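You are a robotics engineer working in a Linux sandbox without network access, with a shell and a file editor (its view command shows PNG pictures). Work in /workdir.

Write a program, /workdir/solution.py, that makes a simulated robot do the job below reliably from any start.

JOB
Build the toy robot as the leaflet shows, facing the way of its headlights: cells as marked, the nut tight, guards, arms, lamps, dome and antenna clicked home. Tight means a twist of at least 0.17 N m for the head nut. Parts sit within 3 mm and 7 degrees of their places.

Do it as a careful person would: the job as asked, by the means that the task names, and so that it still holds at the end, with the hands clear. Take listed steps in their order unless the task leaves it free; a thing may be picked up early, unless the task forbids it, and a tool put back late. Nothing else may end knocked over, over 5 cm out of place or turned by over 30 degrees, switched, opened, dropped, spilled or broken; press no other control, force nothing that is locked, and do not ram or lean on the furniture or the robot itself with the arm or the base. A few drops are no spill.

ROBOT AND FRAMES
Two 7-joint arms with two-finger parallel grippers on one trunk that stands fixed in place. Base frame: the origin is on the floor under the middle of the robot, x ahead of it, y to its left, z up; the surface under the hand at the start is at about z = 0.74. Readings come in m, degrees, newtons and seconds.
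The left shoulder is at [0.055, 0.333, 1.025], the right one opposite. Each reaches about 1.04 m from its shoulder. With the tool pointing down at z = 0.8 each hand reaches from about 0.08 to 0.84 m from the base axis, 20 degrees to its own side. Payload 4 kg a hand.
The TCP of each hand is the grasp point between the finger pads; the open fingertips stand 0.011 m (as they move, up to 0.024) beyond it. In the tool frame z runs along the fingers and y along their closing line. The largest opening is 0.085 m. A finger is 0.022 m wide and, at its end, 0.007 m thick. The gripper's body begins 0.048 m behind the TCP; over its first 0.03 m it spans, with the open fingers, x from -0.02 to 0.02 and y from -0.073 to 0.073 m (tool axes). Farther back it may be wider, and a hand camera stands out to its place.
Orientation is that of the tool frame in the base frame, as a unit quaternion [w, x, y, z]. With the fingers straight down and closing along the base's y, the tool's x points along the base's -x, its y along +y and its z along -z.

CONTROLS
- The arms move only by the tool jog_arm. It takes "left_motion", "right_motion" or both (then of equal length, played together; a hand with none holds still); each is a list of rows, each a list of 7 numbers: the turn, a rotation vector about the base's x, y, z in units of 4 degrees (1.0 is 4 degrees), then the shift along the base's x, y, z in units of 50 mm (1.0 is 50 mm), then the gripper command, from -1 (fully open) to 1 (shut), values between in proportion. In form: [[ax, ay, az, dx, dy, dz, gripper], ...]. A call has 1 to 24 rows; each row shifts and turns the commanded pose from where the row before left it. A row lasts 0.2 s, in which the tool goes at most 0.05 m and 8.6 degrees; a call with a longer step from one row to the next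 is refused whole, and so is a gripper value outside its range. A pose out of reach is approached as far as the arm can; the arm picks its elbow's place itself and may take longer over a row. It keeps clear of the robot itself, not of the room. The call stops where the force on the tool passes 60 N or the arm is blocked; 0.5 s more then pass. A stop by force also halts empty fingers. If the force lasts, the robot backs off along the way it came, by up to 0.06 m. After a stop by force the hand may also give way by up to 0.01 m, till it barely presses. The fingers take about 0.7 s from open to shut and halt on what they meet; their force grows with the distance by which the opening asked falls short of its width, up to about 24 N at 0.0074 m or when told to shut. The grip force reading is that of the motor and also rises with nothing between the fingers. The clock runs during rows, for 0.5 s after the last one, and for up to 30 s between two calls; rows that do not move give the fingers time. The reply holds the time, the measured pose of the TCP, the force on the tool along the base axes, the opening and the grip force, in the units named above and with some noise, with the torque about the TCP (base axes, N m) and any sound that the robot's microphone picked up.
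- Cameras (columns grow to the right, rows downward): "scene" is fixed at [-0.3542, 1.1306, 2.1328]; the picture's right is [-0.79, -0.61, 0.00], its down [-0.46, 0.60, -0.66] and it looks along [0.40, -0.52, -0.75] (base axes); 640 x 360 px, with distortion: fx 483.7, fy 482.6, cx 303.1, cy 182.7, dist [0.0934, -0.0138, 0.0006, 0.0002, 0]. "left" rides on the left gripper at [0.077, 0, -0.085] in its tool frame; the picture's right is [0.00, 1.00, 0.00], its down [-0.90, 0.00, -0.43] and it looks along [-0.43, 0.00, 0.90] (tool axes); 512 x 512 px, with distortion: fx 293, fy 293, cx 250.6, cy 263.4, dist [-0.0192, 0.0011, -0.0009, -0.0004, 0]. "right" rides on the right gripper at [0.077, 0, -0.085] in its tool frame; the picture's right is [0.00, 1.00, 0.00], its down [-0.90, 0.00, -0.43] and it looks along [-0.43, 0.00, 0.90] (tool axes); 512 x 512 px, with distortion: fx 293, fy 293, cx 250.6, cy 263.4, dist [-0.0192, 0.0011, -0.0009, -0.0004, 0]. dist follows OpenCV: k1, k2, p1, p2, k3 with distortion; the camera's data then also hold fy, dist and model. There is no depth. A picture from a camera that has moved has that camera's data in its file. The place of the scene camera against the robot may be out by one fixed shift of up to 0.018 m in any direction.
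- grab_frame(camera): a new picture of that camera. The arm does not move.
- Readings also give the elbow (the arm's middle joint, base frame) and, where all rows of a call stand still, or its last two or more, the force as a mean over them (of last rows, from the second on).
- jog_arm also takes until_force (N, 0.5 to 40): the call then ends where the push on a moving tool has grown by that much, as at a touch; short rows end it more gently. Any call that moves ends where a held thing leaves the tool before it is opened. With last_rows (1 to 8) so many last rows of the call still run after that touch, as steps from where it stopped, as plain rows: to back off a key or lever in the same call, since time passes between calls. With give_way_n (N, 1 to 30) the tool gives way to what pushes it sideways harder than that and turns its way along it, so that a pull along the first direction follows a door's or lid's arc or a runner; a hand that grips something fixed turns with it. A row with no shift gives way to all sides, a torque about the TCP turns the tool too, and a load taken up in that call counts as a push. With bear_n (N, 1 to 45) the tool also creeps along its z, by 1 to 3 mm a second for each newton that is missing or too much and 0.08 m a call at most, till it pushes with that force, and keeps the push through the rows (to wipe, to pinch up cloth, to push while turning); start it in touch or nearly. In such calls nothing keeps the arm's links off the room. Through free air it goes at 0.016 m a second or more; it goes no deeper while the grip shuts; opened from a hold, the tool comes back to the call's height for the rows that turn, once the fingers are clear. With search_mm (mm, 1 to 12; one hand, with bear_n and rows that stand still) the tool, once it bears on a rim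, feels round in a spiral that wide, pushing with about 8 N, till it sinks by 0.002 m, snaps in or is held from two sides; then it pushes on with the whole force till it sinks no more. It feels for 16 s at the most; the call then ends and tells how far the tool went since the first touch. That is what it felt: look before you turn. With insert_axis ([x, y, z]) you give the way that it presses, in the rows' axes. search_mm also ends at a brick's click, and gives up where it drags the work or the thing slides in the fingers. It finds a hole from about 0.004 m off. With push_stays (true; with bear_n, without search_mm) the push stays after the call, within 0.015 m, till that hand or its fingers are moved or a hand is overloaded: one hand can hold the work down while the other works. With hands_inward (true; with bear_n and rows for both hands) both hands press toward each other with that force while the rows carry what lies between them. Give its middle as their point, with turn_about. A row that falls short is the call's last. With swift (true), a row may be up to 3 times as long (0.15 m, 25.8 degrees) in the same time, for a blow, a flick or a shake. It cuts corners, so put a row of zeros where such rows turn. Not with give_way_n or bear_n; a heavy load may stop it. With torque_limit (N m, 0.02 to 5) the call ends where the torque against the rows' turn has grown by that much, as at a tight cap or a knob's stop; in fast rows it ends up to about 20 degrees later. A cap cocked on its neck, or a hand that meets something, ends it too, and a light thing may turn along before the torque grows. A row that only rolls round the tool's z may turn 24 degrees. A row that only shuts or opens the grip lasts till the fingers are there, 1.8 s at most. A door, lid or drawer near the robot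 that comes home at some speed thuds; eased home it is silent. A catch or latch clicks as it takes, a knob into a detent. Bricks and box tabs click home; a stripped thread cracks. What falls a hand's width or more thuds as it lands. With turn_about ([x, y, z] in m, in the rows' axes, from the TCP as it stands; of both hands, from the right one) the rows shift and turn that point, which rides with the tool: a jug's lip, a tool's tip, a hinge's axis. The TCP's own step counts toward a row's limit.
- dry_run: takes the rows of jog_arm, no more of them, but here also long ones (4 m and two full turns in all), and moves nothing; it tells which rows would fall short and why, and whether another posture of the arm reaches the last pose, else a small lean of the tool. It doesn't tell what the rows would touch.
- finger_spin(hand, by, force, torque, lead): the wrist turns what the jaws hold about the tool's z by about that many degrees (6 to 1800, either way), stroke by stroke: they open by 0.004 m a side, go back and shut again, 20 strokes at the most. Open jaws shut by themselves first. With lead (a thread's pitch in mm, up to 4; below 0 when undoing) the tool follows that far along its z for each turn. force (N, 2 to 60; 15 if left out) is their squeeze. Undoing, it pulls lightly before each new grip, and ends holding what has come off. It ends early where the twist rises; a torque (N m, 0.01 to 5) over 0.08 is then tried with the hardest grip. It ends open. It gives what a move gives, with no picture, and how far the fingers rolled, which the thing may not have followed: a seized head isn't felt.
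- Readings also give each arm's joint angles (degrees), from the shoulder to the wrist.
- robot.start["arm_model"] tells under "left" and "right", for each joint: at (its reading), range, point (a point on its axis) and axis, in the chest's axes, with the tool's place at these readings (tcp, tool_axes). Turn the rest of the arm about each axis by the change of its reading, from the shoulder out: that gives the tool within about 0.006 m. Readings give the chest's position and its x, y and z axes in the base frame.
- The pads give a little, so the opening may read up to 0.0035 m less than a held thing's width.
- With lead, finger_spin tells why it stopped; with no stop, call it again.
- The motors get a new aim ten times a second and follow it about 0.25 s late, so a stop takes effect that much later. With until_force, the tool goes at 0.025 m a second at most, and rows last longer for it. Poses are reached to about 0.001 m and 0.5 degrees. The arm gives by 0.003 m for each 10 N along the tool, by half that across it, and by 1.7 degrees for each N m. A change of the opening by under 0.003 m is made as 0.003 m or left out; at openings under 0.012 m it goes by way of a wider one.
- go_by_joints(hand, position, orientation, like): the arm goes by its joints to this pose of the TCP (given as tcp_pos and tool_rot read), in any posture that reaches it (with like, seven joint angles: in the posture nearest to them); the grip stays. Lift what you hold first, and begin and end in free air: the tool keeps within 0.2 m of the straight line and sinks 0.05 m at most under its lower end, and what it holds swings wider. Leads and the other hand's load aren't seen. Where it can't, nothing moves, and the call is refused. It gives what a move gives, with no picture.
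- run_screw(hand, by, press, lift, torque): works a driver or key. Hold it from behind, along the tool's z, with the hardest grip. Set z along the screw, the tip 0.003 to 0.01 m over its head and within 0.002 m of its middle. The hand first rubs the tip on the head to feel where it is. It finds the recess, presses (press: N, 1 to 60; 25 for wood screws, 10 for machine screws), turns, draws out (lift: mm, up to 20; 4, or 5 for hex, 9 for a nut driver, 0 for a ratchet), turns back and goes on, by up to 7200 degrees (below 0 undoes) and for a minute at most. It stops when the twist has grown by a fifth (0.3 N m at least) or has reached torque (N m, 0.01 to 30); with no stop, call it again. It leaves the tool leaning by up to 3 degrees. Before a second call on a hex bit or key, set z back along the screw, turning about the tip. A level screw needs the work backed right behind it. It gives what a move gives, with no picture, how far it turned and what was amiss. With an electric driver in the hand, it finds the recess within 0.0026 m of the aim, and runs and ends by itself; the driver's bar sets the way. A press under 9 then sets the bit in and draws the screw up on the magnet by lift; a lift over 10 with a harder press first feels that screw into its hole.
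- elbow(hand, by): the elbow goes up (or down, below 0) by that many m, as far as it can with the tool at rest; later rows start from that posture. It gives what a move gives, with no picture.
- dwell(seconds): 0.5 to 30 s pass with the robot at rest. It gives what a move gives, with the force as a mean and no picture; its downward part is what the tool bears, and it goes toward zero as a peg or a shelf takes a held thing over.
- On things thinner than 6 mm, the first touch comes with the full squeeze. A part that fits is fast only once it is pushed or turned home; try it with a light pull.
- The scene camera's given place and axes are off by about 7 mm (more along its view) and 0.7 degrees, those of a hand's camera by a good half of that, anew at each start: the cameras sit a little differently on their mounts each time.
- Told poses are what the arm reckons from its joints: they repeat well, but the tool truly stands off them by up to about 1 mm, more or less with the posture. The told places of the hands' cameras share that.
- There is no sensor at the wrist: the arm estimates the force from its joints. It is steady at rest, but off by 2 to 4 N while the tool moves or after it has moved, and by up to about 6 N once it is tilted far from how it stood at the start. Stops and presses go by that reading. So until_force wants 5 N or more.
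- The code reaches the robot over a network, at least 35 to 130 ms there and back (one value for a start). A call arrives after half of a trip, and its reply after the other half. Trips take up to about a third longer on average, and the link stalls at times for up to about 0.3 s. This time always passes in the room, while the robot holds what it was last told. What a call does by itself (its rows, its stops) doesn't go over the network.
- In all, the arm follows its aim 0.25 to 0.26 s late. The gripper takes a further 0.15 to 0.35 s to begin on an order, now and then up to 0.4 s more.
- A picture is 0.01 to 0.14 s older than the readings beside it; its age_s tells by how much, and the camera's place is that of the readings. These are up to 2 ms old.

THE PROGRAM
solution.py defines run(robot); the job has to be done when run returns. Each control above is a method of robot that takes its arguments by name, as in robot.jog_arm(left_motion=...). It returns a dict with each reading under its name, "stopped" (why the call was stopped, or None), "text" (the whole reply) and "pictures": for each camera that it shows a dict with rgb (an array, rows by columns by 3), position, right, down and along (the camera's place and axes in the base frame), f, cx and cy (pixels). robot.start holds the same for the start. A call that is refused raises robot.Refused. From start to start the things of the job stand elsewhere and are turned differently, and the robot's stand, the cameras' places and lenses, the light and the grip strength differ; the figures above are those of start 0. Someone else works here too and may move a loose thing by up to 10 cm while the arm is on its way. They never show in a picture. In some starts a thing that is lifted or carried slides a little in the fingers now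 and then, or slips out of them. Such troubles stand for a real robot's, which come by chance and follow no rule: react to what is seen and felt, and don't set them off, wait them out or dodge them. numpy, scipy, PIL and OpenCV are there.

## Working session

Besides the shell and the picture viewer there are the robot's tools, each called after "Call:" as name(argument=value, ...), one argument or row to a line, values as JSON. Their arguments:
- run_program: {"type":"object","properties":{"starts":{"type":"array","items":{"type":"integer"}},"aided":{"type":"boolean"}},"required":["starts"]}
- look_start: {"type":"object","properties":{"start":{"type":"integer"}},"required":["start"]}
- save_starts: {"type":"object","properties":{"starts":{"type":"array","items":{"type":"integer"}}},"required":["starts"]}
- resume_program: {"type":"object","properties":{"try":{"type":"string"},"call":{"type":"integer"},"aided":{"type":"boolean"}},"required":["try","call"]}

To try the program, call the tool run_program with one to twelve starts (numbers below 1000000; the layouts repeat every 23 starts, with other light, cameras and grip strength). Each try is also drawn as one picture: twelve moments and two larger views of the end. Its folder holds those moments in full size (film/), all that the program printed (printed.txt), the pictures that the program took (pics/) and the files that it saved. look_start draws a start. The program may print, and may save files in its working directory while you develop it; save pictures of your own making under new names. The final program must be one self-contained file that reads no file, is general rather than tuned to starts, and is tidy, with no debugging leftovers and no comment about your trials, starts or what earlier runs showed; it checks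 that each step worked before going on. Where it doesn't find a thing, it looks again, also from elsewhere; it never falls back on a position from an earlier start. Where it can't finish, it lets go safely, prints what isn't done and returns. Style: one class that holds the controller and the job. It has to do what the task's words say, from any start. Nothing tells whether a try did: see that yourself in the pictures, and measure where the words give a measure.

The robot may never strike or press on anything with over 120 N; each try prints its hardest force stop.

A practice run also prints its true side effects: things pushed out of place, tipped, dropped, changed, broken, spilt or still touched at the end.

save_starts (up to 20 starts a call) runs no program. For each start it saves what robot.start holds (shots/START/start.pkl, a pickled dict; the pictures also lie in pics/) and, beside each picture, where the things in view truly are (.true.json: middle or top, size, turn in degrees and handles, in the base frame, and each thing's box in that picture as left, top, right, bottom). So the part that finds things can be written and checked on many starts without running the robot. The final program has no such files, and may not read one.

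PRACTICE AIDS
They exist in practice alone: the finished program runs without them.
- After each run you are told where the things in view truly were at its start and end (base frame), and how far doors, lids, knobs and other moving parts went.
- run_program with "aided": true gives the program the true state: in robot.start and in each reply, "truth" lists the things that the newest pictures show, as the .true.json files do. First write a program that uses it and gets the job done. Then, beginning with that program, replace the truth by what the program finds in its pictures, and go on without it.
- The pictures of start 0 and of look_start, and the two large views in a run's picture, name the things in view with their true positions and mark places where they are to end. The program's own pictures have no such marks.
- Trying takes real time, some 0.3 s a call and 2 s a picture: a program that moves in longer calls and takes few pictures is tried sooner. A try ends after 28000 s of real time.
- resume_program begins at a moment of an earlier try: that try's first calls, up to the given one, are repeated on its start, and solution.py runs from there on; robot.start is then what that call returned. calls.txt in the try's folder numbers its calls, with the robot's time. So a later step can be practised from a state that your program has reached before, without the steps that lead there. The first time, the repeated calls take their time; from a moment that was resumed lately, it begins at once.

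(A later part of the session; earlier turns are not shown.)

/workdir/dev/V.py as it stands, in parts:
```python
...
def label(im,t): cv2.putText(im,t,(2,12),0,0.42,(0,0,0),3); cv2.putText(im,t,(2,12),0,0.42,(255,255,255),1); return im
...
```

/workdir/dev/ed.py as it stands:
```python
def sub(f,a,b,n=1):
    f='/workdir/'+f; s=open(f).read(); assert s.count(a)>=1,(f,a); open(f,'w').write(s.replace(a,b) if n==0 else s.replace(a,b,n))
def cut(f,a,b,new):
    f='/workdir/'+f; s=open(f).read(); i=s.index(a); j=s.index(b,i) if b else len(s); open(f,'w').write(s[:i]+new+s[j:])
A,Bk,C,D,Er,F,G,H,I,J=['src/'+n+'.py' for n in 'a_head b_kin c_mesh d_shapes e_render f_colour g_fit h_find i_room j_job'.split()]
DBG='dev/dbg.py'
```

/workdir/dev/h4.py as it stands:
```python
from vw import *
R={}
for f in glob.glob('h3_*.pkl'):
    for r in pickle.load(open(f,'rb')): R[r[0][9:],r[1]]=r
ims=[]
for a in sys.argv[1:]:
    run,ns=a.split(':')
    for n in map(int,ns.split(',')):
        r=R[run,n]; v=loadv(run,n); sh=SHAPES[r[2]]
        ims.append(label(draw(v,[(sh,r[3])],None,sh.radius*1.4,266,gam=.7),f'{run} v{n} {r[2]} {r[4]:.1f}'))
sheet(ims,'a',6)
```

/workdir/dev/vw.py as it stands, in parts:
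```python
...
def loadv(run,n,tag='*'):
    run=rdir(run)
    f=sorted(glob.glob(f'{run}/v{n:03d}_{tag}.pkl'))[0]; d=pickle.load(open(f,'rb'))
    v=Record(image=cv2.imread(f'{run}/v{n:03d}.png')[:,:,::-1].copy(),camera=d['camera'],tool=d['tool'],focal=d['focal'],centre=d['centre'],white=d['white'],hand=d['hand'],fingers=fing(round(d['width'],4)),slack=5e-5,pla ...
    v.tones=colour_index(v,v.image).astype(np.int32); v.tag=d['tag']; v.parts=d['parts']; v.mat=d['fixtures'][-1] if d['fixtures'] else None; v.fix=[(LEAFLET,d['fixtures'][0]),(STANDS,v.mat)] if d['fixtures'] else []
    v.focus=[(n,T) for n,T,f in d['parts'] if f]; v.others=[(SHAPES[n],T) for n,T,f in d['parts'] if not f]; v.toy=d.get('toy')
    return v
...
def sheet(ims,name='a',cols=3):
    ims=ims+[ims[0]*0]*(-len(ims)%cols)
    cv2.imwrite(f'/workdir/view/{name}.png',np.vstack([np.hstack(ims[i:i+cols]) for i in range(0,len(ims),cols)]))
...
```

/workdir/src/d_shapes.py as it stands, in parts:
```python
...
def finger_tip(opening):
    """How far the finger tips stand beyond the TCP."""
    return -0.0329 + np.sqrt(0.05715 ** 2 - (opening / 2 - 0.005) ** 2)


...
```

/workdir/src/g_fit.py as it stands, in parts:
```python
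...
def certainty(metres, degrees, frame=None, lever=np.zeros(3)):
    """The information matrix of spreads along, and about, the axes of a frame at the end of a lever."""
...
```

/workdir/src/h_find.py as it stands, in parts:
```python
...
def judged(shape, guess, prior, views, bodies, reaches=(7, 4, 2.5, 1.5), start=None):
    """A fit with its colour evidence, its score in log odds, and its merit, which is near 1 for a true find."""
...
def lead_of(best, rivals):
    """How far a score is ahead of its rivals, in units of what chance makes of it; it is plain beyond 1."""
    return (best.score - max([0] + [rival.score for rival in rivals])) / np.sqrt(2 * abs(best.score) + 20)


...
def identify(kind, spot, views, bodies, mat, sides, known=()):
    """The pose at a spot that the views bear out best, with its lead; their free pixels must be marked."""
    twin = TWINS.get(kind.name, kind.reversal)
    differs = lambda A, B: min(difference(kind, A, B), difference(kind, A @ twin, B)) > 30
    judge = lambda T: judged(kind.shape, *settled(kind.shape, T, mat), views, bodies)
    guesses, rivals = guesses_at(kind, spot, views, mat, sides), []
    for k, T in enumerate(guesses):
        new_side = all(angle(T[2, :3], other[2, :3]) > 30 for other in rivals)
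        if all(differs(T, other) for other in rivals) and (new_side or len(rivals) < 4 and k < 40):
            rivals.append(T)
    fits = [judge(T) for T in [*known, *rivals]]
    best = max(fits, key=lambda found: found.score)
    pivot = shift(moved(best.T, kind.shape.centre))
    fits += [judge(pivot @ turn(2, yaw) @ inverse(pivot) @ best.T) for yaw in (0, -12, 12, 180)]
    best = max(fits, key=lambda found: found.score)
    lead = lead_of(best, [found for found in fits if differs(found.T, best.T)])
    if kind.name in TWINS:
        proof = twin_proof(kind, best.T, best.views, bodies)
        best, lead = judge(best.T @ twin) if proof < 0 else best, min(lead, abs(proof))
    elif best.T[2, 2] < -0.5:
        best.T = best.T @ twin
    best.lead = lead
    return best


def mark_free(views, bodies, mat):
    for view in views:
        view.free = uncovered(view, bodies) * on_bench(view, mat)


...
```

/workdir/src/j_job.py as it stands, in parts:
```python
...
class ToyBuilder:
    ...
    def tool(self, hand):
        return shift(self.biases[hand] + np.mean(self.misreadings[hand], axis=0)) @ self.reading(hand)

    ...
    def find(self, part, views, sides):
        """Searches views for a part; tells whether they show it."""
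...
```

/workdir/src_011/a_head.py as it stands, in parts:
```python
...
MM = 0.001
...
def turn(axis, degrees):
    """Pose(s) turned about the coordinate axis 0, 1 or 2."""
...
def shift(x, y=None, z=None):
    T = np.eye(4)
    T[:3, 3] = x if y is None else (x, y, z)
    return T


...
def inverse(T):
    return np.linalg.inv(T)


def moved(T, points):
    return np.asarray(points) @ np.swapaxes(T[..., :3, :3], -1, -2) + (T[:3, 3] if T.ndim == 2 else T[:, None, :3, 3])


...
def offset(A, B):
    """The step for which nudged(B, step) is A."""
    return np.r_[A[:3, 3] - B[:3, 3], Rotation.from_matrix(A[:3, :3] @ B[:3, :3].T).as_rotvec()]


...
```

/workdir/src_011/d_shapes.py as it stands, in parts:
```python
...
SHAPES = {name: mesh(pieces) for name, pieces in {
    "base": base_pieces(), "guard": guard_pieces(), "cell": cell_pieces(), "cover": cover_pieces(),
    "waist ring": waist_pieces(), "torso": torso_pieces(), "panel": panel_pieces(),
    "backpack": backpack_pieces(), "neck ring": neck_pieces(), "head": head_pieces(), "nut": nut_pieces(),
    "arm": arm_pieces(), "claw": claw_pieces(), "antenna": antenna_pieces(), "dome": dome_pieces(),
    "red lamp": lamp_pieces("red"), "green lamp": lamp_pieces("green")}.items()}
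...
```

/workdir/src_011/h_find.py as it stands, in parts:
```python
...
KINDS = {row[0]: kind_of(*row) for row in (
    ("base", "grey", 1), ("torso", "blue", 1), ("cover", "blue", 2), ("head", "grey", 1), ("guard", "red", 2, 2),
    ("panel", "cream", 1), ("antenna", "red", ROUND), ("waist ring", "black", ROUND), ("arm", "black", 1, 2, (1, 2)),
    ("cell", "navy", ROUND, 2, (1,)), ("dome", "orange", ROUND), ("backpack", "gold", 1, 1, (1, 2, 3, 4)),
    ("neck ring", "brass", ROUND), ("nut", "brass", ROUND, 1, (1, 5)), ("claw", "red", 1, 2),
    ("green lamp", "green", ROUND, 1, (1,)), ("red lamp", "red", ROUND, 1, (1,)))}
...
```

```bash
cd /workdir/dev; python - <<'E'
from ed import *
sub(H,'def mark_free','''def in_fingers(shape, hold, width, view, bodies, doubt):
    """The pose of a held part that a view bears out best; in doubt, or if it fits poorly, it may have slid or swung."""
    local = moved(inverse(hold), shape.cloud)
    outside = np.maximum(np.abs(local[:, ::2] - (0, finger_tip(width) - 18 * MM)) - (11 * MM, 18 * MM), 0).sum(1)
    gap = outside - np.abs(local[:, 1])
    pivot = view.tool @ shift(local[gap < gap.min() + 1.5 * MM].mean(0) * (1, 0, 1))
    guess = view.tool @ inverse(hold)
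    prior = lambda slid, swung: certainty((slid, 0.00025, slid), (1, swung, 1), view.tool, pivot[:3, 3] - guess[:3, 3])
    best = judged(shape, guess, prior(0.0012, 3), [view], bodies)
    for swings, good in (((0, -8, 8, -18, 18), 1.2 if doubt else 0.95), ((-30, 30, -45, 45, -62, 62, -80, 80), 0.75)):
        if best.merit < good:
            starts = [pivot @ shift(x * MM, 0, z * MM) @ turn(1, swing) @ inverse(pivot) @ guess
                      for swing in swings for x, z in ((0, 0), (-4, 0), (4, 0), (0, -4), (0, 4), (0, 9))]
            other = max((judged(shape, guess, prior(0.004, 20), [view], bodies, start=T) for T in starts), key=lambda found: found.score)
            if lead_of(other, [best]) > 0.6:
                best = other
    return best


def mark_free''')
sub(H,'max([0] + [rival.score for rival in rivals])','max(rival.score for rival in rivals)')
sub(H,'lead_of(best, [found for found in fits if differs(found.T, best.T)])','lead_of(best, [Record(score=0)] + [found for found in fits if differs(found.T, best.T)])')
E
cat > h7.py <<'E'
from vw import *
out=[]
for f in sorted(glob.glob(f'/workdir/runs/{sys.argv[1]}*/v*_held.pkl')):
    run,n=f.split('/')[-2],int(f.split('/')[-1][1:4]); v=loadv(run,n,'held')
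    if not v.focus: continue
    name,T=v.focus[0]; t=time.time(); sh=SHAPES[name]
    r=in_fingers(sh,inverse(T)@v.tool,v.width,v,v.fix+v.others,False)
    d=offset(r.T,T); dc=(moved(r.T,sh.centre)-moved(T,sh.centre))@v.tool[:3,:3]*1000; a=np.degrees(d[3:]@v.tool[:3,:3])
    out.append((run,n,name,r.T,r.merit,r.merit))
    if np.abs(dc).max()>1.5 or np.abs(a).max()>3 or r.merit<.8: print(run[9:],n,name,dc.round(1),a.round(0),'merit %.2f m %.2f sh %.2f sc %.0f t %.1f'%(r.merit,r.match,r.share,r.score,time.time()-t),flush=True)
pickle.dump(out,open('h3_held%s.pkl'%sys.argv[1],'wb'))
import collections
for k in KINDS: 
    m=[o[4] for o in out if o[2]==k]
    if m: print(k,len(m),np.percentile(m,(10,50,90)).round(2),end='; ')
E
(./py h7.py 010 > o1.txt 2>&1 & ./py h7.py 011 > o2.txt 2>&1; wait); cat o1.txt o2.txt
```

```text
32 23 cell [-0.4 -0.   0.4] [-0.  0. -0.] merit 0.73 m 0.58 sh 0.90 sc 302 t 1.8
32 42 backpack [-0.4 -0.   2.9] [ 0. -2.  0.] merit 1.13 m 0.96 sh 1.00 sc 1364 t 0.0
32 47 panel [ 0.1  0.  -0.1] [0. 0. 0.] merit 0.77 m 0.55 sh 0.97 sc 48 t 0.7
32 96 antenna [ 1.2 -0.  -0.5] [ 0.  0. -0.] merit 0.63 m 0.47 sh 0.89 sc 90 t 2.6
32 97 antenna [ 1.  -0.  -0.2] [0. 0. 0.] merit 0.58 m 0.41 sh 0.88 sc 49 t 2.5
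32 98 antenna [ 1.4 -0.  -0.7] [ 0. -0. -0.] merit 0.62 m 0.46 sh 0.88 sc 88 t 2.7
35 19 cell [-0.1  0.1  0.2] [-0.  5. -0.] merit 0.72 m 0.61 sh 0.86 sc 295 t 1.7
48 25 cell [-0.3  0.1  0.3] [-1.  1. -1.] merit 0.80 m 0.63 sh 0.93 sc 324 t 0.7
51 24 cell [-0. -0. -0.] [-0. -1. -0.] merit 0.72 m 0.54 sh 0.92 sc 242 t 1.9
53 25 cell [ 0. -0. -0.] [ 0.  1. -0.] merit 0.78 m 0.60 sh 0.93 sc 375 t 0.7
53 29 cell [ 0.2 -0.1 -0.2] [0. 1. 0.] merit 0.79 m 0.59 sh 0.95 sc 381 t 0.8
53 54 panel [ 3.9  0.  -8.4] [ 0. -4.  0.] merit 1.06 m 0.95 sh 0.91 sc 91 t 0.7
53 61 head [-2.4 -0.  -1.5] [0. 0. 0.] merit 0.89 m 0.71 sh 0.95 sc 1877 t 1.5
53 62 head [-1.3 -0.2 -0.3] [0. 4. 1.] merit 0.84 m 0.65 sh 0.95 sc 1781 t 1.5
53 84 claw [-0.2  0.   0.1] [0. 1. 0.] merit 0.76 m 0.54 sh 0.98 sc 316 t 1.0
53 96 red lamp [ 1.2  0.1 -1.7] [0. 1. 0.] merit 1.08 m 0.91 sh 0.98 sc 146 t 0.0
53 104 antenna [ 1.   0.  -0.2] [ 0.  0. -0.] merit 0.75 m 0.50 sh 1.00 sc 132 t 3.0
53 105 antenna [ 1.4  0.  -0.6] [ 0. -1.  0.] merit 0.63 m 0.46 sh 0.89 sc 100 t 2.7
53 106 antenna [ 1.4  0.  -0.6] [ 0. -0. -0.] merit 0.64 m 0.46 sh 0.91 sc 107 t 2.7
53 107 antenna [ 1.   0.  -0.2] [0. 0. 0.] merit 0.60 m 0.44 sh 0.89 sc 80 t 2.6
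53 108 antenna [ 1.1  0.  -0.3] [ 0. -0. -0.] merit 0.61 m 0.44 sh 0.89 sc 82 t 2.6
53 109 antenna [ 1.   0.  -0.2] [ 0.  0. -0.] merit 0.64 m 0.48 sh 0.89 sc 98 t 2.6
53 110 antenna [ 0.7  0.1 -6.2] [ 0. -8. -0.] merit 0.64 m 0.39 sh 0.98 sc 86 t 2.6
53 111 antenna [ 0.5  0.1 -6. ] [  0. -10.  -0.] merit 0.64 m 0.39 sh 0.98 sc 83 t 2.6
53 112 antenna [ 0.6 -0.   0.3] [ 0.  0. -0.] merit 0.58 m 0.41 sh 0.88 sc 65 t 2.5
53 113 antenna [ 0.6 -0.   0.3] [0. 1. 0.] merit 0.61 m 0.43 sh 0.90 sc 75 t 2.6
53 114 antenna [-0.6  0.  -4.7] [ 0. -6. -0.] merit 0.62 m 0.37 sh 0.98 sc 82 t 2.7
57 38 backpack [ 0. -0. -0.] [-0. -0.  0.] merit 0.78 m 0.66 sh 0.88 sc 799 t 1.0
57 54 nut [ 2.7 -0.1 -7.2] [ 0. 11. -0.] merit 0.66 m 0.46 sh 0.93 sc 129 t 1.5
torso 10 [1.02 1.09 1.1 ]; cover 10 [1.09 1.11 1.13]; head 8 [0.83 0.88 0.89]; guard 25 [1.05 1.07 1.11]; panel 10 [0.85 0.99 1.09]; antenna 15 [0.59 0.63 0.71]; waist ring 10 [1.06 1.13 1.14]; arm 17 [0.86 0.9  0.97]; cell 23 [0.74 0.86 1.04]; dome 4 [0.84 0.91 0.97]; backpack 12 [0.9 1.  1.1]; neck ring 12 [0.95 0.97 1.08]; nut 11 [0.94 0.99 1.1 ]; claw 19 [0.81 0.83 0.89]; green lamp 4 [0.92 0.96 1.01]; red lamp 4 [0.95 1.05 1.12]; 69 30 waist ring [ 0.  0. -0.] [0. 0. 0.] merit 0.78 m 0.57 sh 0.96 sc 422 t 0.6
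69 31 waist ring [ 0.1 -0.  -0.1] [0. 0. 0.] merit 0.77 m 0.55 sh 0.97 sc 411 t 0.6
69 43 backpack [-0.5  0.   0.4] [ -0. -43.   0.] merit 0.81 m 0.59 sh 0.99 sc 796 t 2.7
69 44 backpack [ 4.2 -0.  -1.6] [-0. -9. -0.] merit 0.89 m 0.67 sh 0.99 sc 1146 t 1.1
69 45 backpack [ 3.2  0.  -0.6] [-0. -8. -0.] merit 0.89 m 0.68 sh 0.99 sc 766 t 0.6
69 62 backpack [ 1.9  0.2 -2.3] [ 0. 19.  0.] merit 0.83 m 0.60 sh 0.99 sc 973 t 0.8
80 44 backpack [ 0.  0. -0.] [ 0. -0.  0.] merit 0.72 m 0.56 sh 0.91 sc 579 t 2.6
80 61 head [-0.  0.  0.] [-0.  0. -0.] merit 0.69 m 0.57 sh 0.85 sc 952 t 3.3
80 62 head [ 0.  0. -0.] [-0.  0. -0.] merit 0.65 m 0.53 sh 0.85 sc 908 t 3.4
80 87 arm [ 0.4 -0.1 -2.2] [-1.  7. -1.] merit 0.89 m 0.67 sh 0.99 sc 882 t 0.9
80 94 arm [-0.1 -0.1  0. ] [-3.  0.  0.] merit 0.75 m 0.50 sh 0.99 sc 714 t 2.3
80 95 arm [ 0.5 -0.3 -1.5] [-4.  1.  0.] merit 0.76 m 0.53 sh 0.99 sc 734 t 1.0
80 96 arm [ 0.1 -0.2 -0.4] [-4.  0.  0.] merit 0.76 m 0.52 sh 0.99 sc 745 t 1.0
80 97 arm [ 0.1 -0.1 -0.3] [-4.  0.  1.] merit 0.81 m 0.59 sh 0.99 sc 767 t 1.0
80 98 arm [ 0.1 -0.2 -0.5] [-4.  0.  1.] merit 0.84 m 0.63 sh 0.98 sc 816 t 1.0
80 99 arm [ 0.2 -0.1 -0.5] [-5.  0.  1.] merit 0.86 m 0.64 sh 0.99 sc 868 t 1.0
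80 100 arm [-1.5 -0.1  0.2] [-2.  2.  0.] merit 0.89 m 0.70 sh 0.97 sc 880 t 0.6
80 104 arm [ 2.7  0.3 -5. ] [2. 6. 1.] merit 0.82 m 0.59 sh 0.99 sc 1207 t 0.9
80 105 arm [ 2.8  0.3 -5.1] [2. 6. 1.] merit 0.83 m 0.60 sh 0.99 sc 1203 t 0.9
80 120 claw [ 16.7  -0.6 -18.5] [ -3. -86.  -0.] merit 0.84 m 0.66 sh 0.95 sc 121 t 1.5
80 121 claw [ 15.3  -0.4 -17.1] [ -3. -84.  -1.] merit 0.75 m 0.57 sh 0.93 sc 88 t 1.6
80 134 green lamp [-0.3  0.2  1.1] [  1. -56.  -0.] merit 0.99 m 0.80 sh 0.99 sc 110 t 0.6
80 135 green lamp [-1.9 -0.2  2.9] [ -0. -25.   0.] merit 0.80 m 0.57 sh 0.99 sc 93 t 0.6
80 137 green lamp [-1.4 -0.1  1.9] [ -0. -36.  -0.] merit 0.90 m 0.68 sh 1.00 sc 88 t 0.6
80 138 green lamp [ 1.5 -0.1 -2.8] [  0. -42.  -0.] merit 0.96 m 0.76 sh 0.99 sc 134 t 0.5
80 161 red lamp [ 4.8 -0.3 -5.8] [ 0. -0. -0.] merit 0.82 m 0.59 sh 1.00 sc 82 t 0.6
80 166 red lamp [ 0.1 -0.  -0.1] [-1.  0.  0.] merit 0.78 m 0.54 sh 1.00 sc 98 t 0.8
80 167 red lamp [ 0.1  0.1 -0.3] [ 0.  0. -0.] merit 0.70 m 0.44 sh 1.00 sc 86 t 1.9
81 54 panel [-15.7   0.1   1.1] [ -0. -29.   0.] merit 0.70 m 0.45 sh 0.99 sc 34 t 2.0
81 55 panel [ 0.1 -0.  -0.3] [ 0. -0.  0.] merit 0.78 m 0.63 sh 0.91 sc 22 t 0.7
81 56 panel [-11.3  -0.   -4.2] [  0. -21.  -0.] merit 0.33 m 0.21 sh 0.78 sc -2 t 1.8
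81 57 panel [-23.7  -0.1  -7.1] [  0. -42.  -0.] merit 0.35 m 0.39 sh 0.63 sc -4 t 1.2
81 60 panel [-2.9  0.2 -0.7] [-1. -4. -0.] merit 0.42 m 0.46 sh 0.65 sc 10 t 1.7
81 61 panel [-10.9   0.2  -2.7] [ -0. -24.   1.] merit 0.36 m 0.42 sh 0.60 sc -3 t 1.8
81 62 panel [0.7 0.2 0.1] [-0.  1.  0.] merit 0.22 m 0.53 sh 0.34 sc -3 t 1.9
81 63 panel [3.2 0.2 2.4] [-0. -6. -0.] merit 0.45 m 0.60 sh 0.53 sc 5 t 1.9
81 88 head [-0. -0.  0.] [ 0. -0.  0.] merit 0.80 m 0.62 sh 0.93 sc 1688 t 1.6
81 89 head [-0. -0.  0.] [-0. -0. -0.] merit 0.77 m 0.59 sh 0.93 sc 1633 t 1.7
81 90 head [ 0.  0. -0.] [-0.  0. -0.] merit 0.78 m 0.60 sh 0.93 sc 1579 t 1.7
81 91 head [ 0. -0. -0.] [ 0.  0. -0.] merit 0.79 m 0.61 sh 0.93 sc 1638 t 1.7
81 92 head [ 0.  0. -0.] [-0.  0. -0.] merit 0.78 m 0.61 sh 0.93 sc 1629 t 1.7
81 93 head [ 0. -0. -0.] [-0.  0. -0.] merit 0.78 m 0.60 sh 0.93 sc 1619 t 1.7
81 94 head [-0. -0.  0.] [ 0. -0.  0.] merit 0.78 m 0.61 sh 0.93 sc 1652 t 1.7
81 95 head [ 0. -0. -0.] [-0. -0.  0.] merit 0.78 m 0.61 sh 0.93 sc 1627 t 1.7
81 96 head [ 0. -0. -0.] [0. 0. 0.] merit 0.78 m 0.61 sh 0.93 sc 1602 t 1.7
81 97 head [ 0. -0. -0.] [0. 0. 0.] merit 0.77 m 0.60 sh 0.93 sc 1597 t 1.8
81 102 head [ 0. -0.  0.] [-0.  0. -0.] merit 0.55 m 0.50 sh 0.76 sc 465 t 3.5
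81 103 head [-0. -0.  0.] [-0.  0. -0.] merit 0.52 m 0.47 sh 0.75 sc 465 t 3.6
81 104 head [-0.  0.  0.] [-0. -0. -0.] merit 0.45 m 0.43 sh 0.71 sc 275 t 3.8
81 105 head [ 0. -0. -0.] [0. 0. 0.] merit 0.48 m 0.45 sh 0.73 sc 382 t 3.8
81 106 head [-0. -0.  0.] [0. 0. 0.] merit 0.47 m 0.44 sh 0.72 sc 348 t 3.9
81 107 head [ 0.  0. -0.] [ 0.  0. -0.] merit 0.46 m 0.44 sh 0.71 sc 339 t 3.9
81 108 head [ 0.  0. -0.] [ 0.  0. -0.] merit 0.47 m 0.44 sh 0.72 sc 336 t 4.0
81 109 head [ 0. -0. -0.] [ 0.  0. -0.] merit 0.48 m 0.46 sh 0.72 sc 359 t 3.9
81 110 head [-0. -0.  0.] [0. 0. 0.] merit 0.45 m 0.44 sh 0.70 sc 289 t 3.9
81 111 head [ 0. -0. -0.] [0. 0. 0.] merit 0.47 m 0.44 sh 0.72 sc 346 t 3.9
81 112 head [ 0. -0. -0.] [0. 0. 0.] merit 0.46 m 0.44 sh 0.71 sc 316 t 4.2
81 117 head [ 0. -0. -0.] [ 0. -0.  0.] merit 0.56 m 0.53 sh 0.74 sc 389 t 2.9
81 118 head [ 0.5 -0.  -0.3] [-0. -1.  0.] merit 0.54 m 0.46 sh 0.79 sc 466 t 3.1
81 121 nut [-0. -0.  0.] [-0.  0. -1.] merit 0.78 m 0.54 sh 1.00 sc 159 t 0.7
81 126 arm [ 1.9 -0.4 -5.6] [ 0.  7. -1.] merit 0.81 m 0.60 sh 0.97 sc 914 t 0.9
81 127 arm [ 2.  -0.4 -5.7] [-0.  7. -1.] merit 0.80 m 0.59 sh 0.97 sc 906 t 0.9
81 133 arm [ 1.5  0.1 -0.3] [1. 5. 0.] merit 0.89 m 0.67 sh 0.99 sc 1257 t 0.9
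81 134 arm [ 2.7  0.3 -5. ] [1. 6. 1.] merit 0.88 m 0.67 sh 0.99 sc 1260 t 0.9
81 143 claw [-0.   0.   0.1] [-0. -0. -0.] merit 0.80 m 0.63 sh 0.92 sc 298 t 0.9
81 155 green lamp [-0.1 -0.2  0.7] [ -1. -48.   0.] merit 1.08 m 0.89 sh 1.00 sc 92 t 0.5
81 156 green lamp [ 4.1  0.1 -4.3] [  0. -33.  -0.] merit 0.78 m 0.56 sh 0.97 sc 70 t 0.6
81 157 green lamp [-1.1 -0.   2. ] [ -0. -35.   0.] merit 0.90 m 0.69 sh 1.00 sc 78 t 0.6
81 158 green lamp [ 1.3  0.1 -1.6] [ -0. -77.   0.] merit 0.99 m 0.79 sh 0.99 sc 112 t 1.1
81 165 green lamp [-0.3 -0.   0.6] [-0. -5.  0.] merit 1.01 m 0.81 sh 1.00 sc 110 t 0.0
81 172 red lamp [-0. -0.  0.] [-0. -0. -0.] merit 0.78 m 0.54 sh 1.00 sc 95 t 0.7
torso 8 [1.06 1.07 1.08]; cover 6 [1.06 1.08 1.12]; head 42 [0.47 0.78 0.85]; guard 12 [0.99 1.08 1.12]; panel 16 [0.34 0.86 1.1 ]; antenna 4 [0.93 0.94 0.97]; waist ring 6 [0.78 1.   1.01]; arm 20 [0.76 0.83 0.89]; cell 12 [0.83 0.95 1.03]; dome 7 [0.84 0.93 0.95]; backpack 15 [0.82 0.91 1.06]; neck ring 6 [0.89 0.99 1.05]; nut 5 [0.8  0.95 1.01]; claw 8 [0.78 0.84 0.87]; green lamp 18 [0.82 0.98 1.04]; red lamp 16 [0.78 0.93 1.08]; 
```

```bash
cd /workdir/dev; ./py h4.py 32:96,47 53:54,61,110,105 57:54 69:43,44 80:61,94,104,120,161,167,44 81:56,57,88,104,118,126,134,143
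```

```text
(no output)
```

View /workdir/view/a.png

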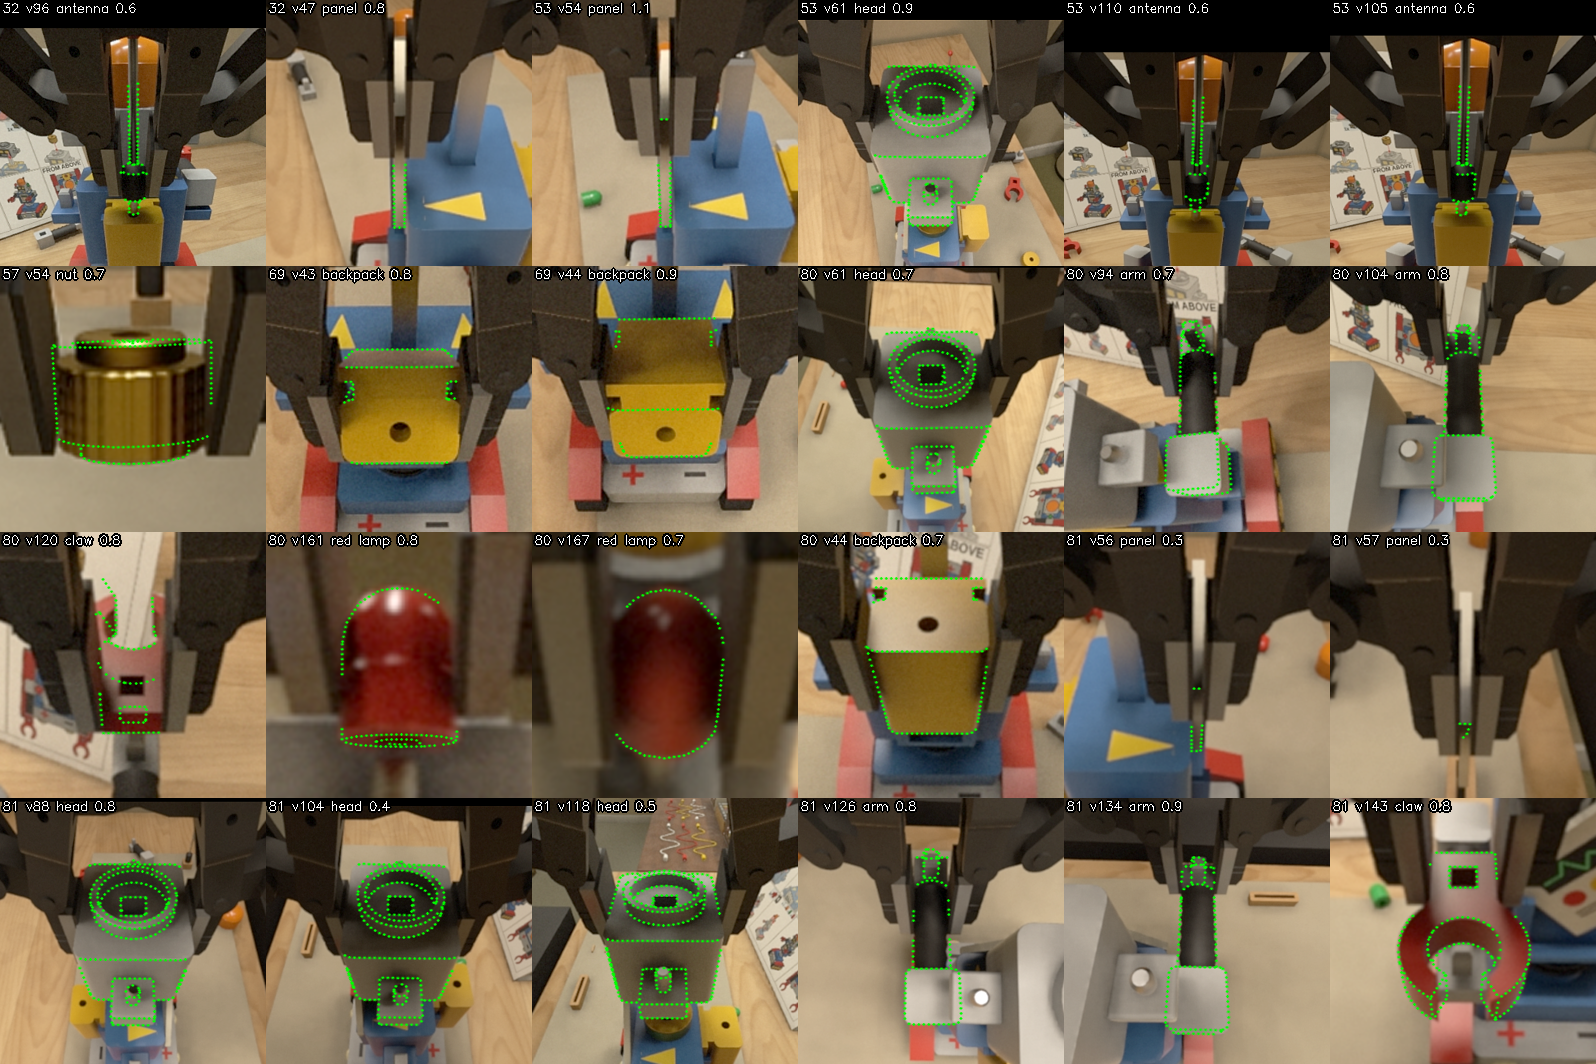

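```bash
cd /workdir/dev; ./py lg.py 011_start81 panel -v | cut -c1-170;  ./py lg.py 01 panel -v | grep "####\|take\|lowered\|CHECK\|held" | grep -v "^ take .*left cost 9" | cut -c1-120 | head -60
```

```text
##### 011_start81
== panel  #404 t=648 cpu=53
 take panel right cost 4.1 lean 18/18 open 15 at [0.27 0.18 0.75] up 1->0 tip [-0. -22. 44.]
 v52 inspect [-0.4 0.3 0.1 | 0.0 0.1 -0.3] m=0.85 
 v53 held [-2.2 0.1 -0.5 | -0.1 -1.6 0.0] m=0.57 n=41
 v53 toy [-0.4 0.4 0.7 | -0.1 -0.3 0.1] m=0.63 parent [-0.0 0.1 0.1 | 0.1 0.1 -0.3] m=0.70
 v54 held [24.0 -0.2 -2.1 | 0.1 14.3 0.1] m=0.53 n=63
 v54 toy [-0.0 -0.0 -0.1 | -0.0 -0.0 0.0] m=0.65 parent [0.2 0.0 0.2 | 0.1 -0.1 -0.2] m=0.80
 lowered to 26.9  F [-1.6 -0.7 1.6]
 v55 held [-23.5 -0.1 -0.6 | 0.1 -16.7 0.2] m=0.62 n=30
 v55 toy [0.0 0.0 0.2 | 0.0 -0.2 0.0] m=0.67 parent [-0.4 -0.3 0.2 | -0.1 0.4 0.3] m=0.76
 #438 t=693 {uf: 6} row 5 (right hand): touch F=[-0.4 -0.6 0.1] z=943.5 w=3.8 | 
 lowered to 25.3  F [-0.3 -0.6 0.1]
 v56 held [0.0 -0.0 0.0 | -0.0 0.0 0.0] m=0.14 n=25
 !! (the panel is not seen in the fingers) regard_held, regard_held
== panel  #446 t=700 cpu=58
 SET DOWN panel [0.27 0.18 0.75]
 v57 held [-2.8 1.1 -0.3 | -0.9 -2.1 0.2] m=0.56 n=36
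 #455 t=713 {uf: 8} row 5 (right hand): touch F=[0.1 0.9 -0.8] z=817.1 w=3.8 | 
 v58 inspect [0.1 0.3 0.5 | 0.5 -0.3 -0.5] m=0.83 
 take panel left cost 3.9 lean 18/18 open 15 at [0.27 0.18 0.75] up 1->0 tip [-0. 22. 43.]
 v59 inspect [-0.6 -3.1 -0.3 | -3.0 0.4 0.4] m=0.90 
 v60 held [-0.2 -0.9 -0.0 | 0.5 -0.1 0.0] m=0.40 n=45
 v60 toy [0.8 -0.6 -0.7 | 0.1 -0.2 0.1] m=0.59 parent [-0.4 -0.0 0.1 | -0.1 0.4 0.3] m=0.65
 v61 held [0.7 -0.7 0.1 | 0.6 0.4 -0.3] m=0.36 n=37
 v61 toy [-0.1 0.2 0.1 | 0.0 0.0 -0.0] m=0.60 parent [0.1 0.1 -0.1 | 0.0 -0.2 0.1] m=0.65
 lowered to 23.8  F [1.6 2.9 5.8]
 v62 held [2.4 1.5 0.2 | -1.2 1.6 0.3] m=0.45 n=34
 v62 toy [0.0 -0.1 0.2 | -0.1 0.3 -0.0] m=0.61 parent [-0.0 0.1 0.0 | 0.0 -0.1 -0.2] m=0.62
 #499 t=770 {uf: 6} row 4 (left hand): touch F=[0.4 2.7 0.7] z=940.9 w=3.8 | 
 lowered to 23.1  F [0.6 2.7 0.3]
 v63 held [2.8 0.2 0.1 | -0.2 1.9 0.1] m=0.35 n=40
 v63 toy [-0.1 -0.1 -0.2 | 0.0 -0.1 0.1] m=0.62 parent [0.2 0.3 0.1 | 0.1 -0.1 0.3] m=0.67
 lowered to 22.1 peck [0.9 0. 15. ] F [0.5 1.4 3.6]
 v64 toy [0.2 0.0 -0.2 | 0.1 -0.0 0.0] m=0.60 parent [-0.1 -0.2 0.1 | -0.2 0.2 0.5] m=0.66
 v64 CHECK panel True fast=False [0.1 0.2 1.2 | -2.6 -0.8 -0.1] m=0.64 share 0.86 ev 243
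##### 010_start32
 take panel left cost 4.3 lean 18/18 open 15 at [0.32 0.3 0.75]
 v46 held [-1.6 -0.1 -0.8 | 0.2 -1.2 -0.1] m=1.00 n=41
 v47 held [0.1 -0.1 -0.1 | 0.2 0.1 -0.1] m=0.44 n=41
 v48 CHECK panel True [-0.2 0.2 1.1 | 0.1 -0.1 0.0] m=0.96
##### 010_start35
##### 010_start48
 take panel left cost 4.1 lean 18/18 open 15 at [0.42 0.3 0.75]
 v44 held [-1.9 -0.2 -0.4 | 0.2 -1.4 -0.1] m=0.64 n=41
 v45 held [-0.0 0.1 -0.1 | -0.0 -0.1 -0.1] m=0.53 n=36
 v46 CHECK panel True [0.1 0.1 1.2 | -0.1 -0.3 0.3] m=0.77
##### 010_start51
 take panel right cost 3.9 lean 18/18 open 15 at [0.27 0.2 0.75]
 v43 held [-0.8 -1.3 -0.3 | 0.9 -0.5 -0.2] m=0.88 n=42
 v44 held [0.2 0.1 -0.3 | -0.0 0.1 -0.0] m=0.74 n=39
 v45 CHECK panel True [-0.4 -0.2 1.0 | -0.4 0.1 0.1] m=0.93
##### 010_start53
 take panel left cost 4.1 lean 18/18 open 15 at [0.42 0.2 0.75]
 v53 held [-1.1 -0.2 -0.1 | 0.3 -1.2 -0.2] m=0.70 n=47
 v54 held [-0.2 0.1 0.2 | -0.3 -0.0 0.3] m=0.70 n=48
 v55 CHECK panel False [-0.3 0.1 10.4 | -0.9 -0.1 -0.2] m=0.81
##### 010_start57
 take panel left cost 4.2 lean 27/27 open 15 at [0.32 0.29 0.75]
 v42 held [-1.6 0.3 -0.1 | -0.1 -1.1 0.0] m=1.00 n=50
 v43 held [0.4 0.2 -0.3 | -0.2 0.3 0.1] m=0.74 n=63
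 v44 CHECK panel False [-0.9 0.1 17.0 | -1.2 1.8 0.4] m=0.80
##### 011_start69
 take panel right cost 4.2 lean 18/18 open 15 at [0.27 0.3 0.75] up 1->0 tip [0. 22. 43.]
 v80 held [0.8 -0.2 -0.5 | 0.1 0.9 0.0] m=0.69 n=61
 v81 held [-3.3 0.1 0.2 | -0.0 -2.0 -0.2] m=0.76 n=61
 lowered to 38.1  F [-1.6 -1.9 1.3]
 v82 held [0.9 0.1 -0.0 | -0.1 0.6 -0.1] m=0.73 n=60
 lowered to 37.5  F [0.8 -1. -0.4]
 v83 held [-0.3 -0.1 -0.1 | 0.0 0.0 0.2] m=0.82 n=61
 lowered to 37.4 peck [0.9 0. 15. ] F [1.2 -1.6 -0.8]
 v84 held [0.3 -0.1 -0.1 | 0.1 0.3 0.1] m=0.54 n=60
 lowered to 20.1 peck [-0.9 0. -15. ] F [-1.5 -1.8 2.2]
 v85 CHECK panel True fast=False [0.1 -0.0 -0.5 | 0.3 0.5 0.2] m=0.78 share 1.00 ev 350
##### 011_start80
 take panel left cost 4.1 lean 18/18 open 15 at [0.32 0.29 0.75] up 1->0 tip [-0. 22. 43.]
 v48 held [0.4 -0.4 -0.4 | 0.5 0.3 -0.2] m=0.71 n=44
 v49 held [0.3 0.2 -0.6 | -0.3 0.0 0.3] m=0.82 n=41
 lowered to 20.6  F [-0.1 -2.5 -0.1]
 v50 CHECK panel True fast=False [0.2 0.3 0.0 | -0.3 -0.4 -0.1] m=0.85 share 0.98 ev 342
##### 011_start81
 take panel right cost 4.1 lean 18/18 open 15 at [0.27 0.18 0.75] up 1->0 tip [-0. -22. 44.]
 v53 held [-2.2 0.1 -0.5 | -0.1 -1.6 0.0] m=0.57 n=41
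 v54 held [24.0 -0.2 -2.1 | 0.1 14.3 0.1] m=0.53 n=63
 lowered to 26.9  F [-1.6 -0.7 1.6]
 v55 held [-23.5 -0.1 -0.6 | 0.1 -16.7 0.2] m=0.62 n=30
 lowered to 25.3  F [-0.3 -0.6 0.1]
 v56 held [0.0 -0.0 0.0 | -0.0 0.0 0.0] m=0.14 n=25
 !! (the panel is not seen in the fingers) regard_held, regard_held
 v57 held [-2.8 1.1 -0.3 | -0.9 -2.1 0.2] m=0.56 n=36
 take panel left cost 3.9 lean 18/18 open 15 at [0.27 0.18 0.75] up 1->0 tip [-0. 22. 43.]
 v60 held [-0.2 -0.9 -0.0 | 0.5 -0.1 0.0] m=0.40 n=45
 v61 held [0.7 -0.7 0.1 | 0.6 0.4 -0.3] m=0.36 n=37
 lowered to 23.8  F [1.6 2.9 5.8]
 v62 held [2.4 1.5 0.2 | -1.2 1.6 0.3] m=0.45 n=34
 lowered to 23.1  F [0.6 2.7 0.3]
```

```bash
cd /workdir/dev; cat > h8.py <<'E'
from vw import *
ims=[]
for a in sys.argv[1:]:
    run,ns=a.split(':')
    for n in map(int,ns.split(',')):
        v=loadv(run,n); im=(255*(v.image[:340,86:426,::-1]/255)**.7).astype(np.uint8)[::-1,::-1]
        im=(255*(v.image[172:,86:426,::-1]/255)**.7).astype(np.uint8)[::-1,::-1]
        ims.append(label(cv2.resize(im,(400,400)),f'{run} v{n} {v.tag}'))
sheet(ims,'a',4)
E
./py h8.py 81:52,53,54,55,56,57,60,64
```

```text
(no output)
```

View /workdir/view/a.png

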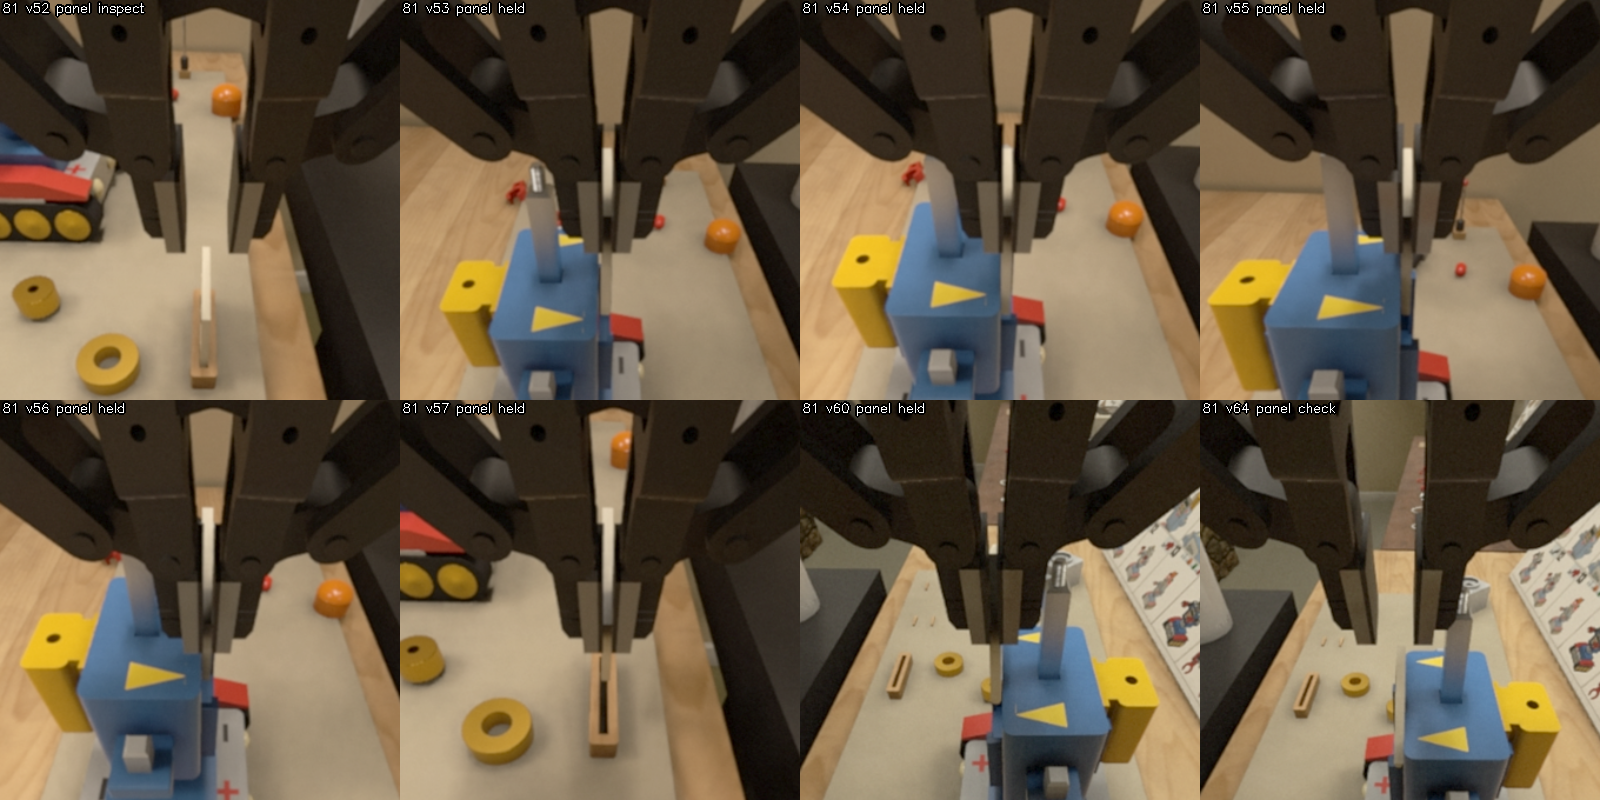

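```bash
cd /workdir/dev; cat > h9.py <<'E'
import re,glob
for d in sorted(glob.glob('/workdir/runs/01[01]*/log.txt')):
    take=None; touched=False
    for l in open(d):
        if l.startswith('  take '): take=l.strip(); touched=False
        if 'touch' in l or 'lowered' in l: touched=True
        m=re.match(r'\s+v(\d+) held \[(.*) \| (.*)\] m=(\S+)',l)
        if m and not touched:
            a=[float(x) for x in m.group(2).split()]; b=[float(x) for x in m.group(3).split()]
            if max(map(abs,a))>2.5 or max(map(abs,b))>4: print(d[18:25],m.group(1),a,b,m.group(4),take[5:45],take[take.find('tip'):] if 'tip' in take else '')
E
python h9.py
```

```text
start51 23 [-3.4, -0.2, -0.1] [-1.5, -3.3, -0.2] 0.68 cell left cost 2.1 lean 16/30 open 60 at 
start51 51 [-4.5, -1.0, 0.4] [1.8, -3.2, 0.1] 0.65 neck ring left cost 2.7 lean 55/36 open  
start57 34 [4.3, -0.8, 2.2] [0.1, 4.5, 0.1] 0.82 torso left cost 1.7 lean 8/9 open 57 at  
start57 61 [1.2, -0.3, 0.5] [0.4, 4.2, 0.0] 0.73 nut right cost 3.6 lean 36/54 open 35 at 
start69 18 [-3.4, -0.4, -0.1] [-0.3, -5.1, -0.6] 0.74 cell right cost 2.6 lean 0/45 open 56 at tip [ 8. -3. -0.]
start69 42 [-2.9, 0.1, 0.1] [-0.3, -0.5, 0.0] 0.73 backpack right cost 1.2 lean 1/0 open 47 tip [-6.  0. 24.]
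start69 43 [-2.3, 0.2, -7.6] [-0.3, -8.0, -0.1] 0.44 backpack right cost 1.2 lean 1/0 open 47 tip [-6.  0. 24.]
start69 56 [-3.9, 0.3, 1.5] [-0.5, -4.2, 0.0] 0.92 backpack right cost 3.4 lean 36/54 open  tip [-1. -0. 29.]
start69 62 [3.6, -0.5, -3.1] [0.5, 7.1, -0.4] 0.32 backpack left cost 1.2 lean 0/0 open 47  tip [-6. -0. 24.]
start69 67 [2.7, 0.5, -1.2] [-0.6, 3.7, -0.2] 0.42 backpack left cost 1.2 lean 0/0 open 47  tip [-6. -0. 24.]
start69 81 [-3.3, 0.1, 0.2] [-0.0, -2.0, -0.2] 0.76 panel right cost 4.2 lean 18/18 open 15  tip [ 0. 22. 43.]
start80 25 [-2.4, 0.3, 3.1] [0.4, -1.4, -0.0] 0.85 cell left cost 2.6 lean 2/45 open 61 at  tip [ 8. -3.  0.]
start80 61 [-0.2, 0.1, 4.0] [-0.1, -0.8, -0.5] 0.45 head left cost 0.3 lean 13/0 open 57 at  tip [0. 0. 5.]
start80 93 [2.8, -1.0, -3.2] [-1.0, 2.7, -2.2] 0.48 arm right cost 6.2 lean 24/23 open 22 at tip [41.  1.  9.]
start80 95 [1.9, 0.3, -3.3] [-0.8, 2.0, -0.1] 0.42 arm right cost 6.2 lean 24/23 open 22 at tip [41.  1.  9.]
start80 103 [-0.7, 0.0, 3.0] [-0.1, -1.3, -0.0] 0.59 arm left cost 3.2 lean 0/0 open 29 at [  tip [63.  0.  2.]
start80 104 [-1.2, -0.1, 2.8] [-0.8, -1.4, -0.4] 0.64 arm left cost 3.2 lean 0/0 open 29 at [  tip [63.  0.  2.]
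start80 144 [1.3, 0.1, -2.8] [-0.3, -1.3, 0.3] 0.63 green lamp left cost 3.3 lean 0/90 open  tip [-3.  0. 14.]
start80 160 [-2.2, -0.0, 3.4] [0.1, -9.3, 0.6] 0.57 red lamp right cost 4.3 lean 17/72 open  tip [ 3.  0. 11.]
start81 29 [-0.9, 0.1, 5.5] [0.2, -1.8, 0.2] 0.91 cover left cost 2.2 lean 45/45 open 77 a tip [ 0. 10. 14.]
start81 54 [24.0, -0.2, -2.1] [0.1, 14.3, 0.1] 0.53 panel right cost 4.1 lean 18/18 open 15  tip [ -0. -22.  44.]
start81 72 [-0.6, -0.2, 6.9] [0.4, -0.4, 0.4] 0.61 head left cost 0.2 lean 0/0 open 57 at [ tip [0. 0. 5.]
start81 117 [0.8, 0.0, 3.1] [0.1, -0.8, 0.1] 0.45 head left cost 1.1 lean 18/18 open 57 at tip [-0. -2. 13.]
start81 118 [0.8, 0.1, 4.7] [-0.1, -0.3, -0.1] 0.36 head left cost 1.1 lean 18/18 open 57 at tip [-0. -2. 13.]
start81 139 [-0.7, 0.2, -0.0] [-0.4, -4.5, -0.1] 0.47 claw right cost 2.5 lean 9/9 open 29 at  tip [-4. -0.  4.]
start81 155 [-3.3, -0.2, 0.9] [0.5, 3.6, 0.4] 0.47 green lamp right cost 2.7 lean 7/81 open tip [ 3.  0. 14.]
```

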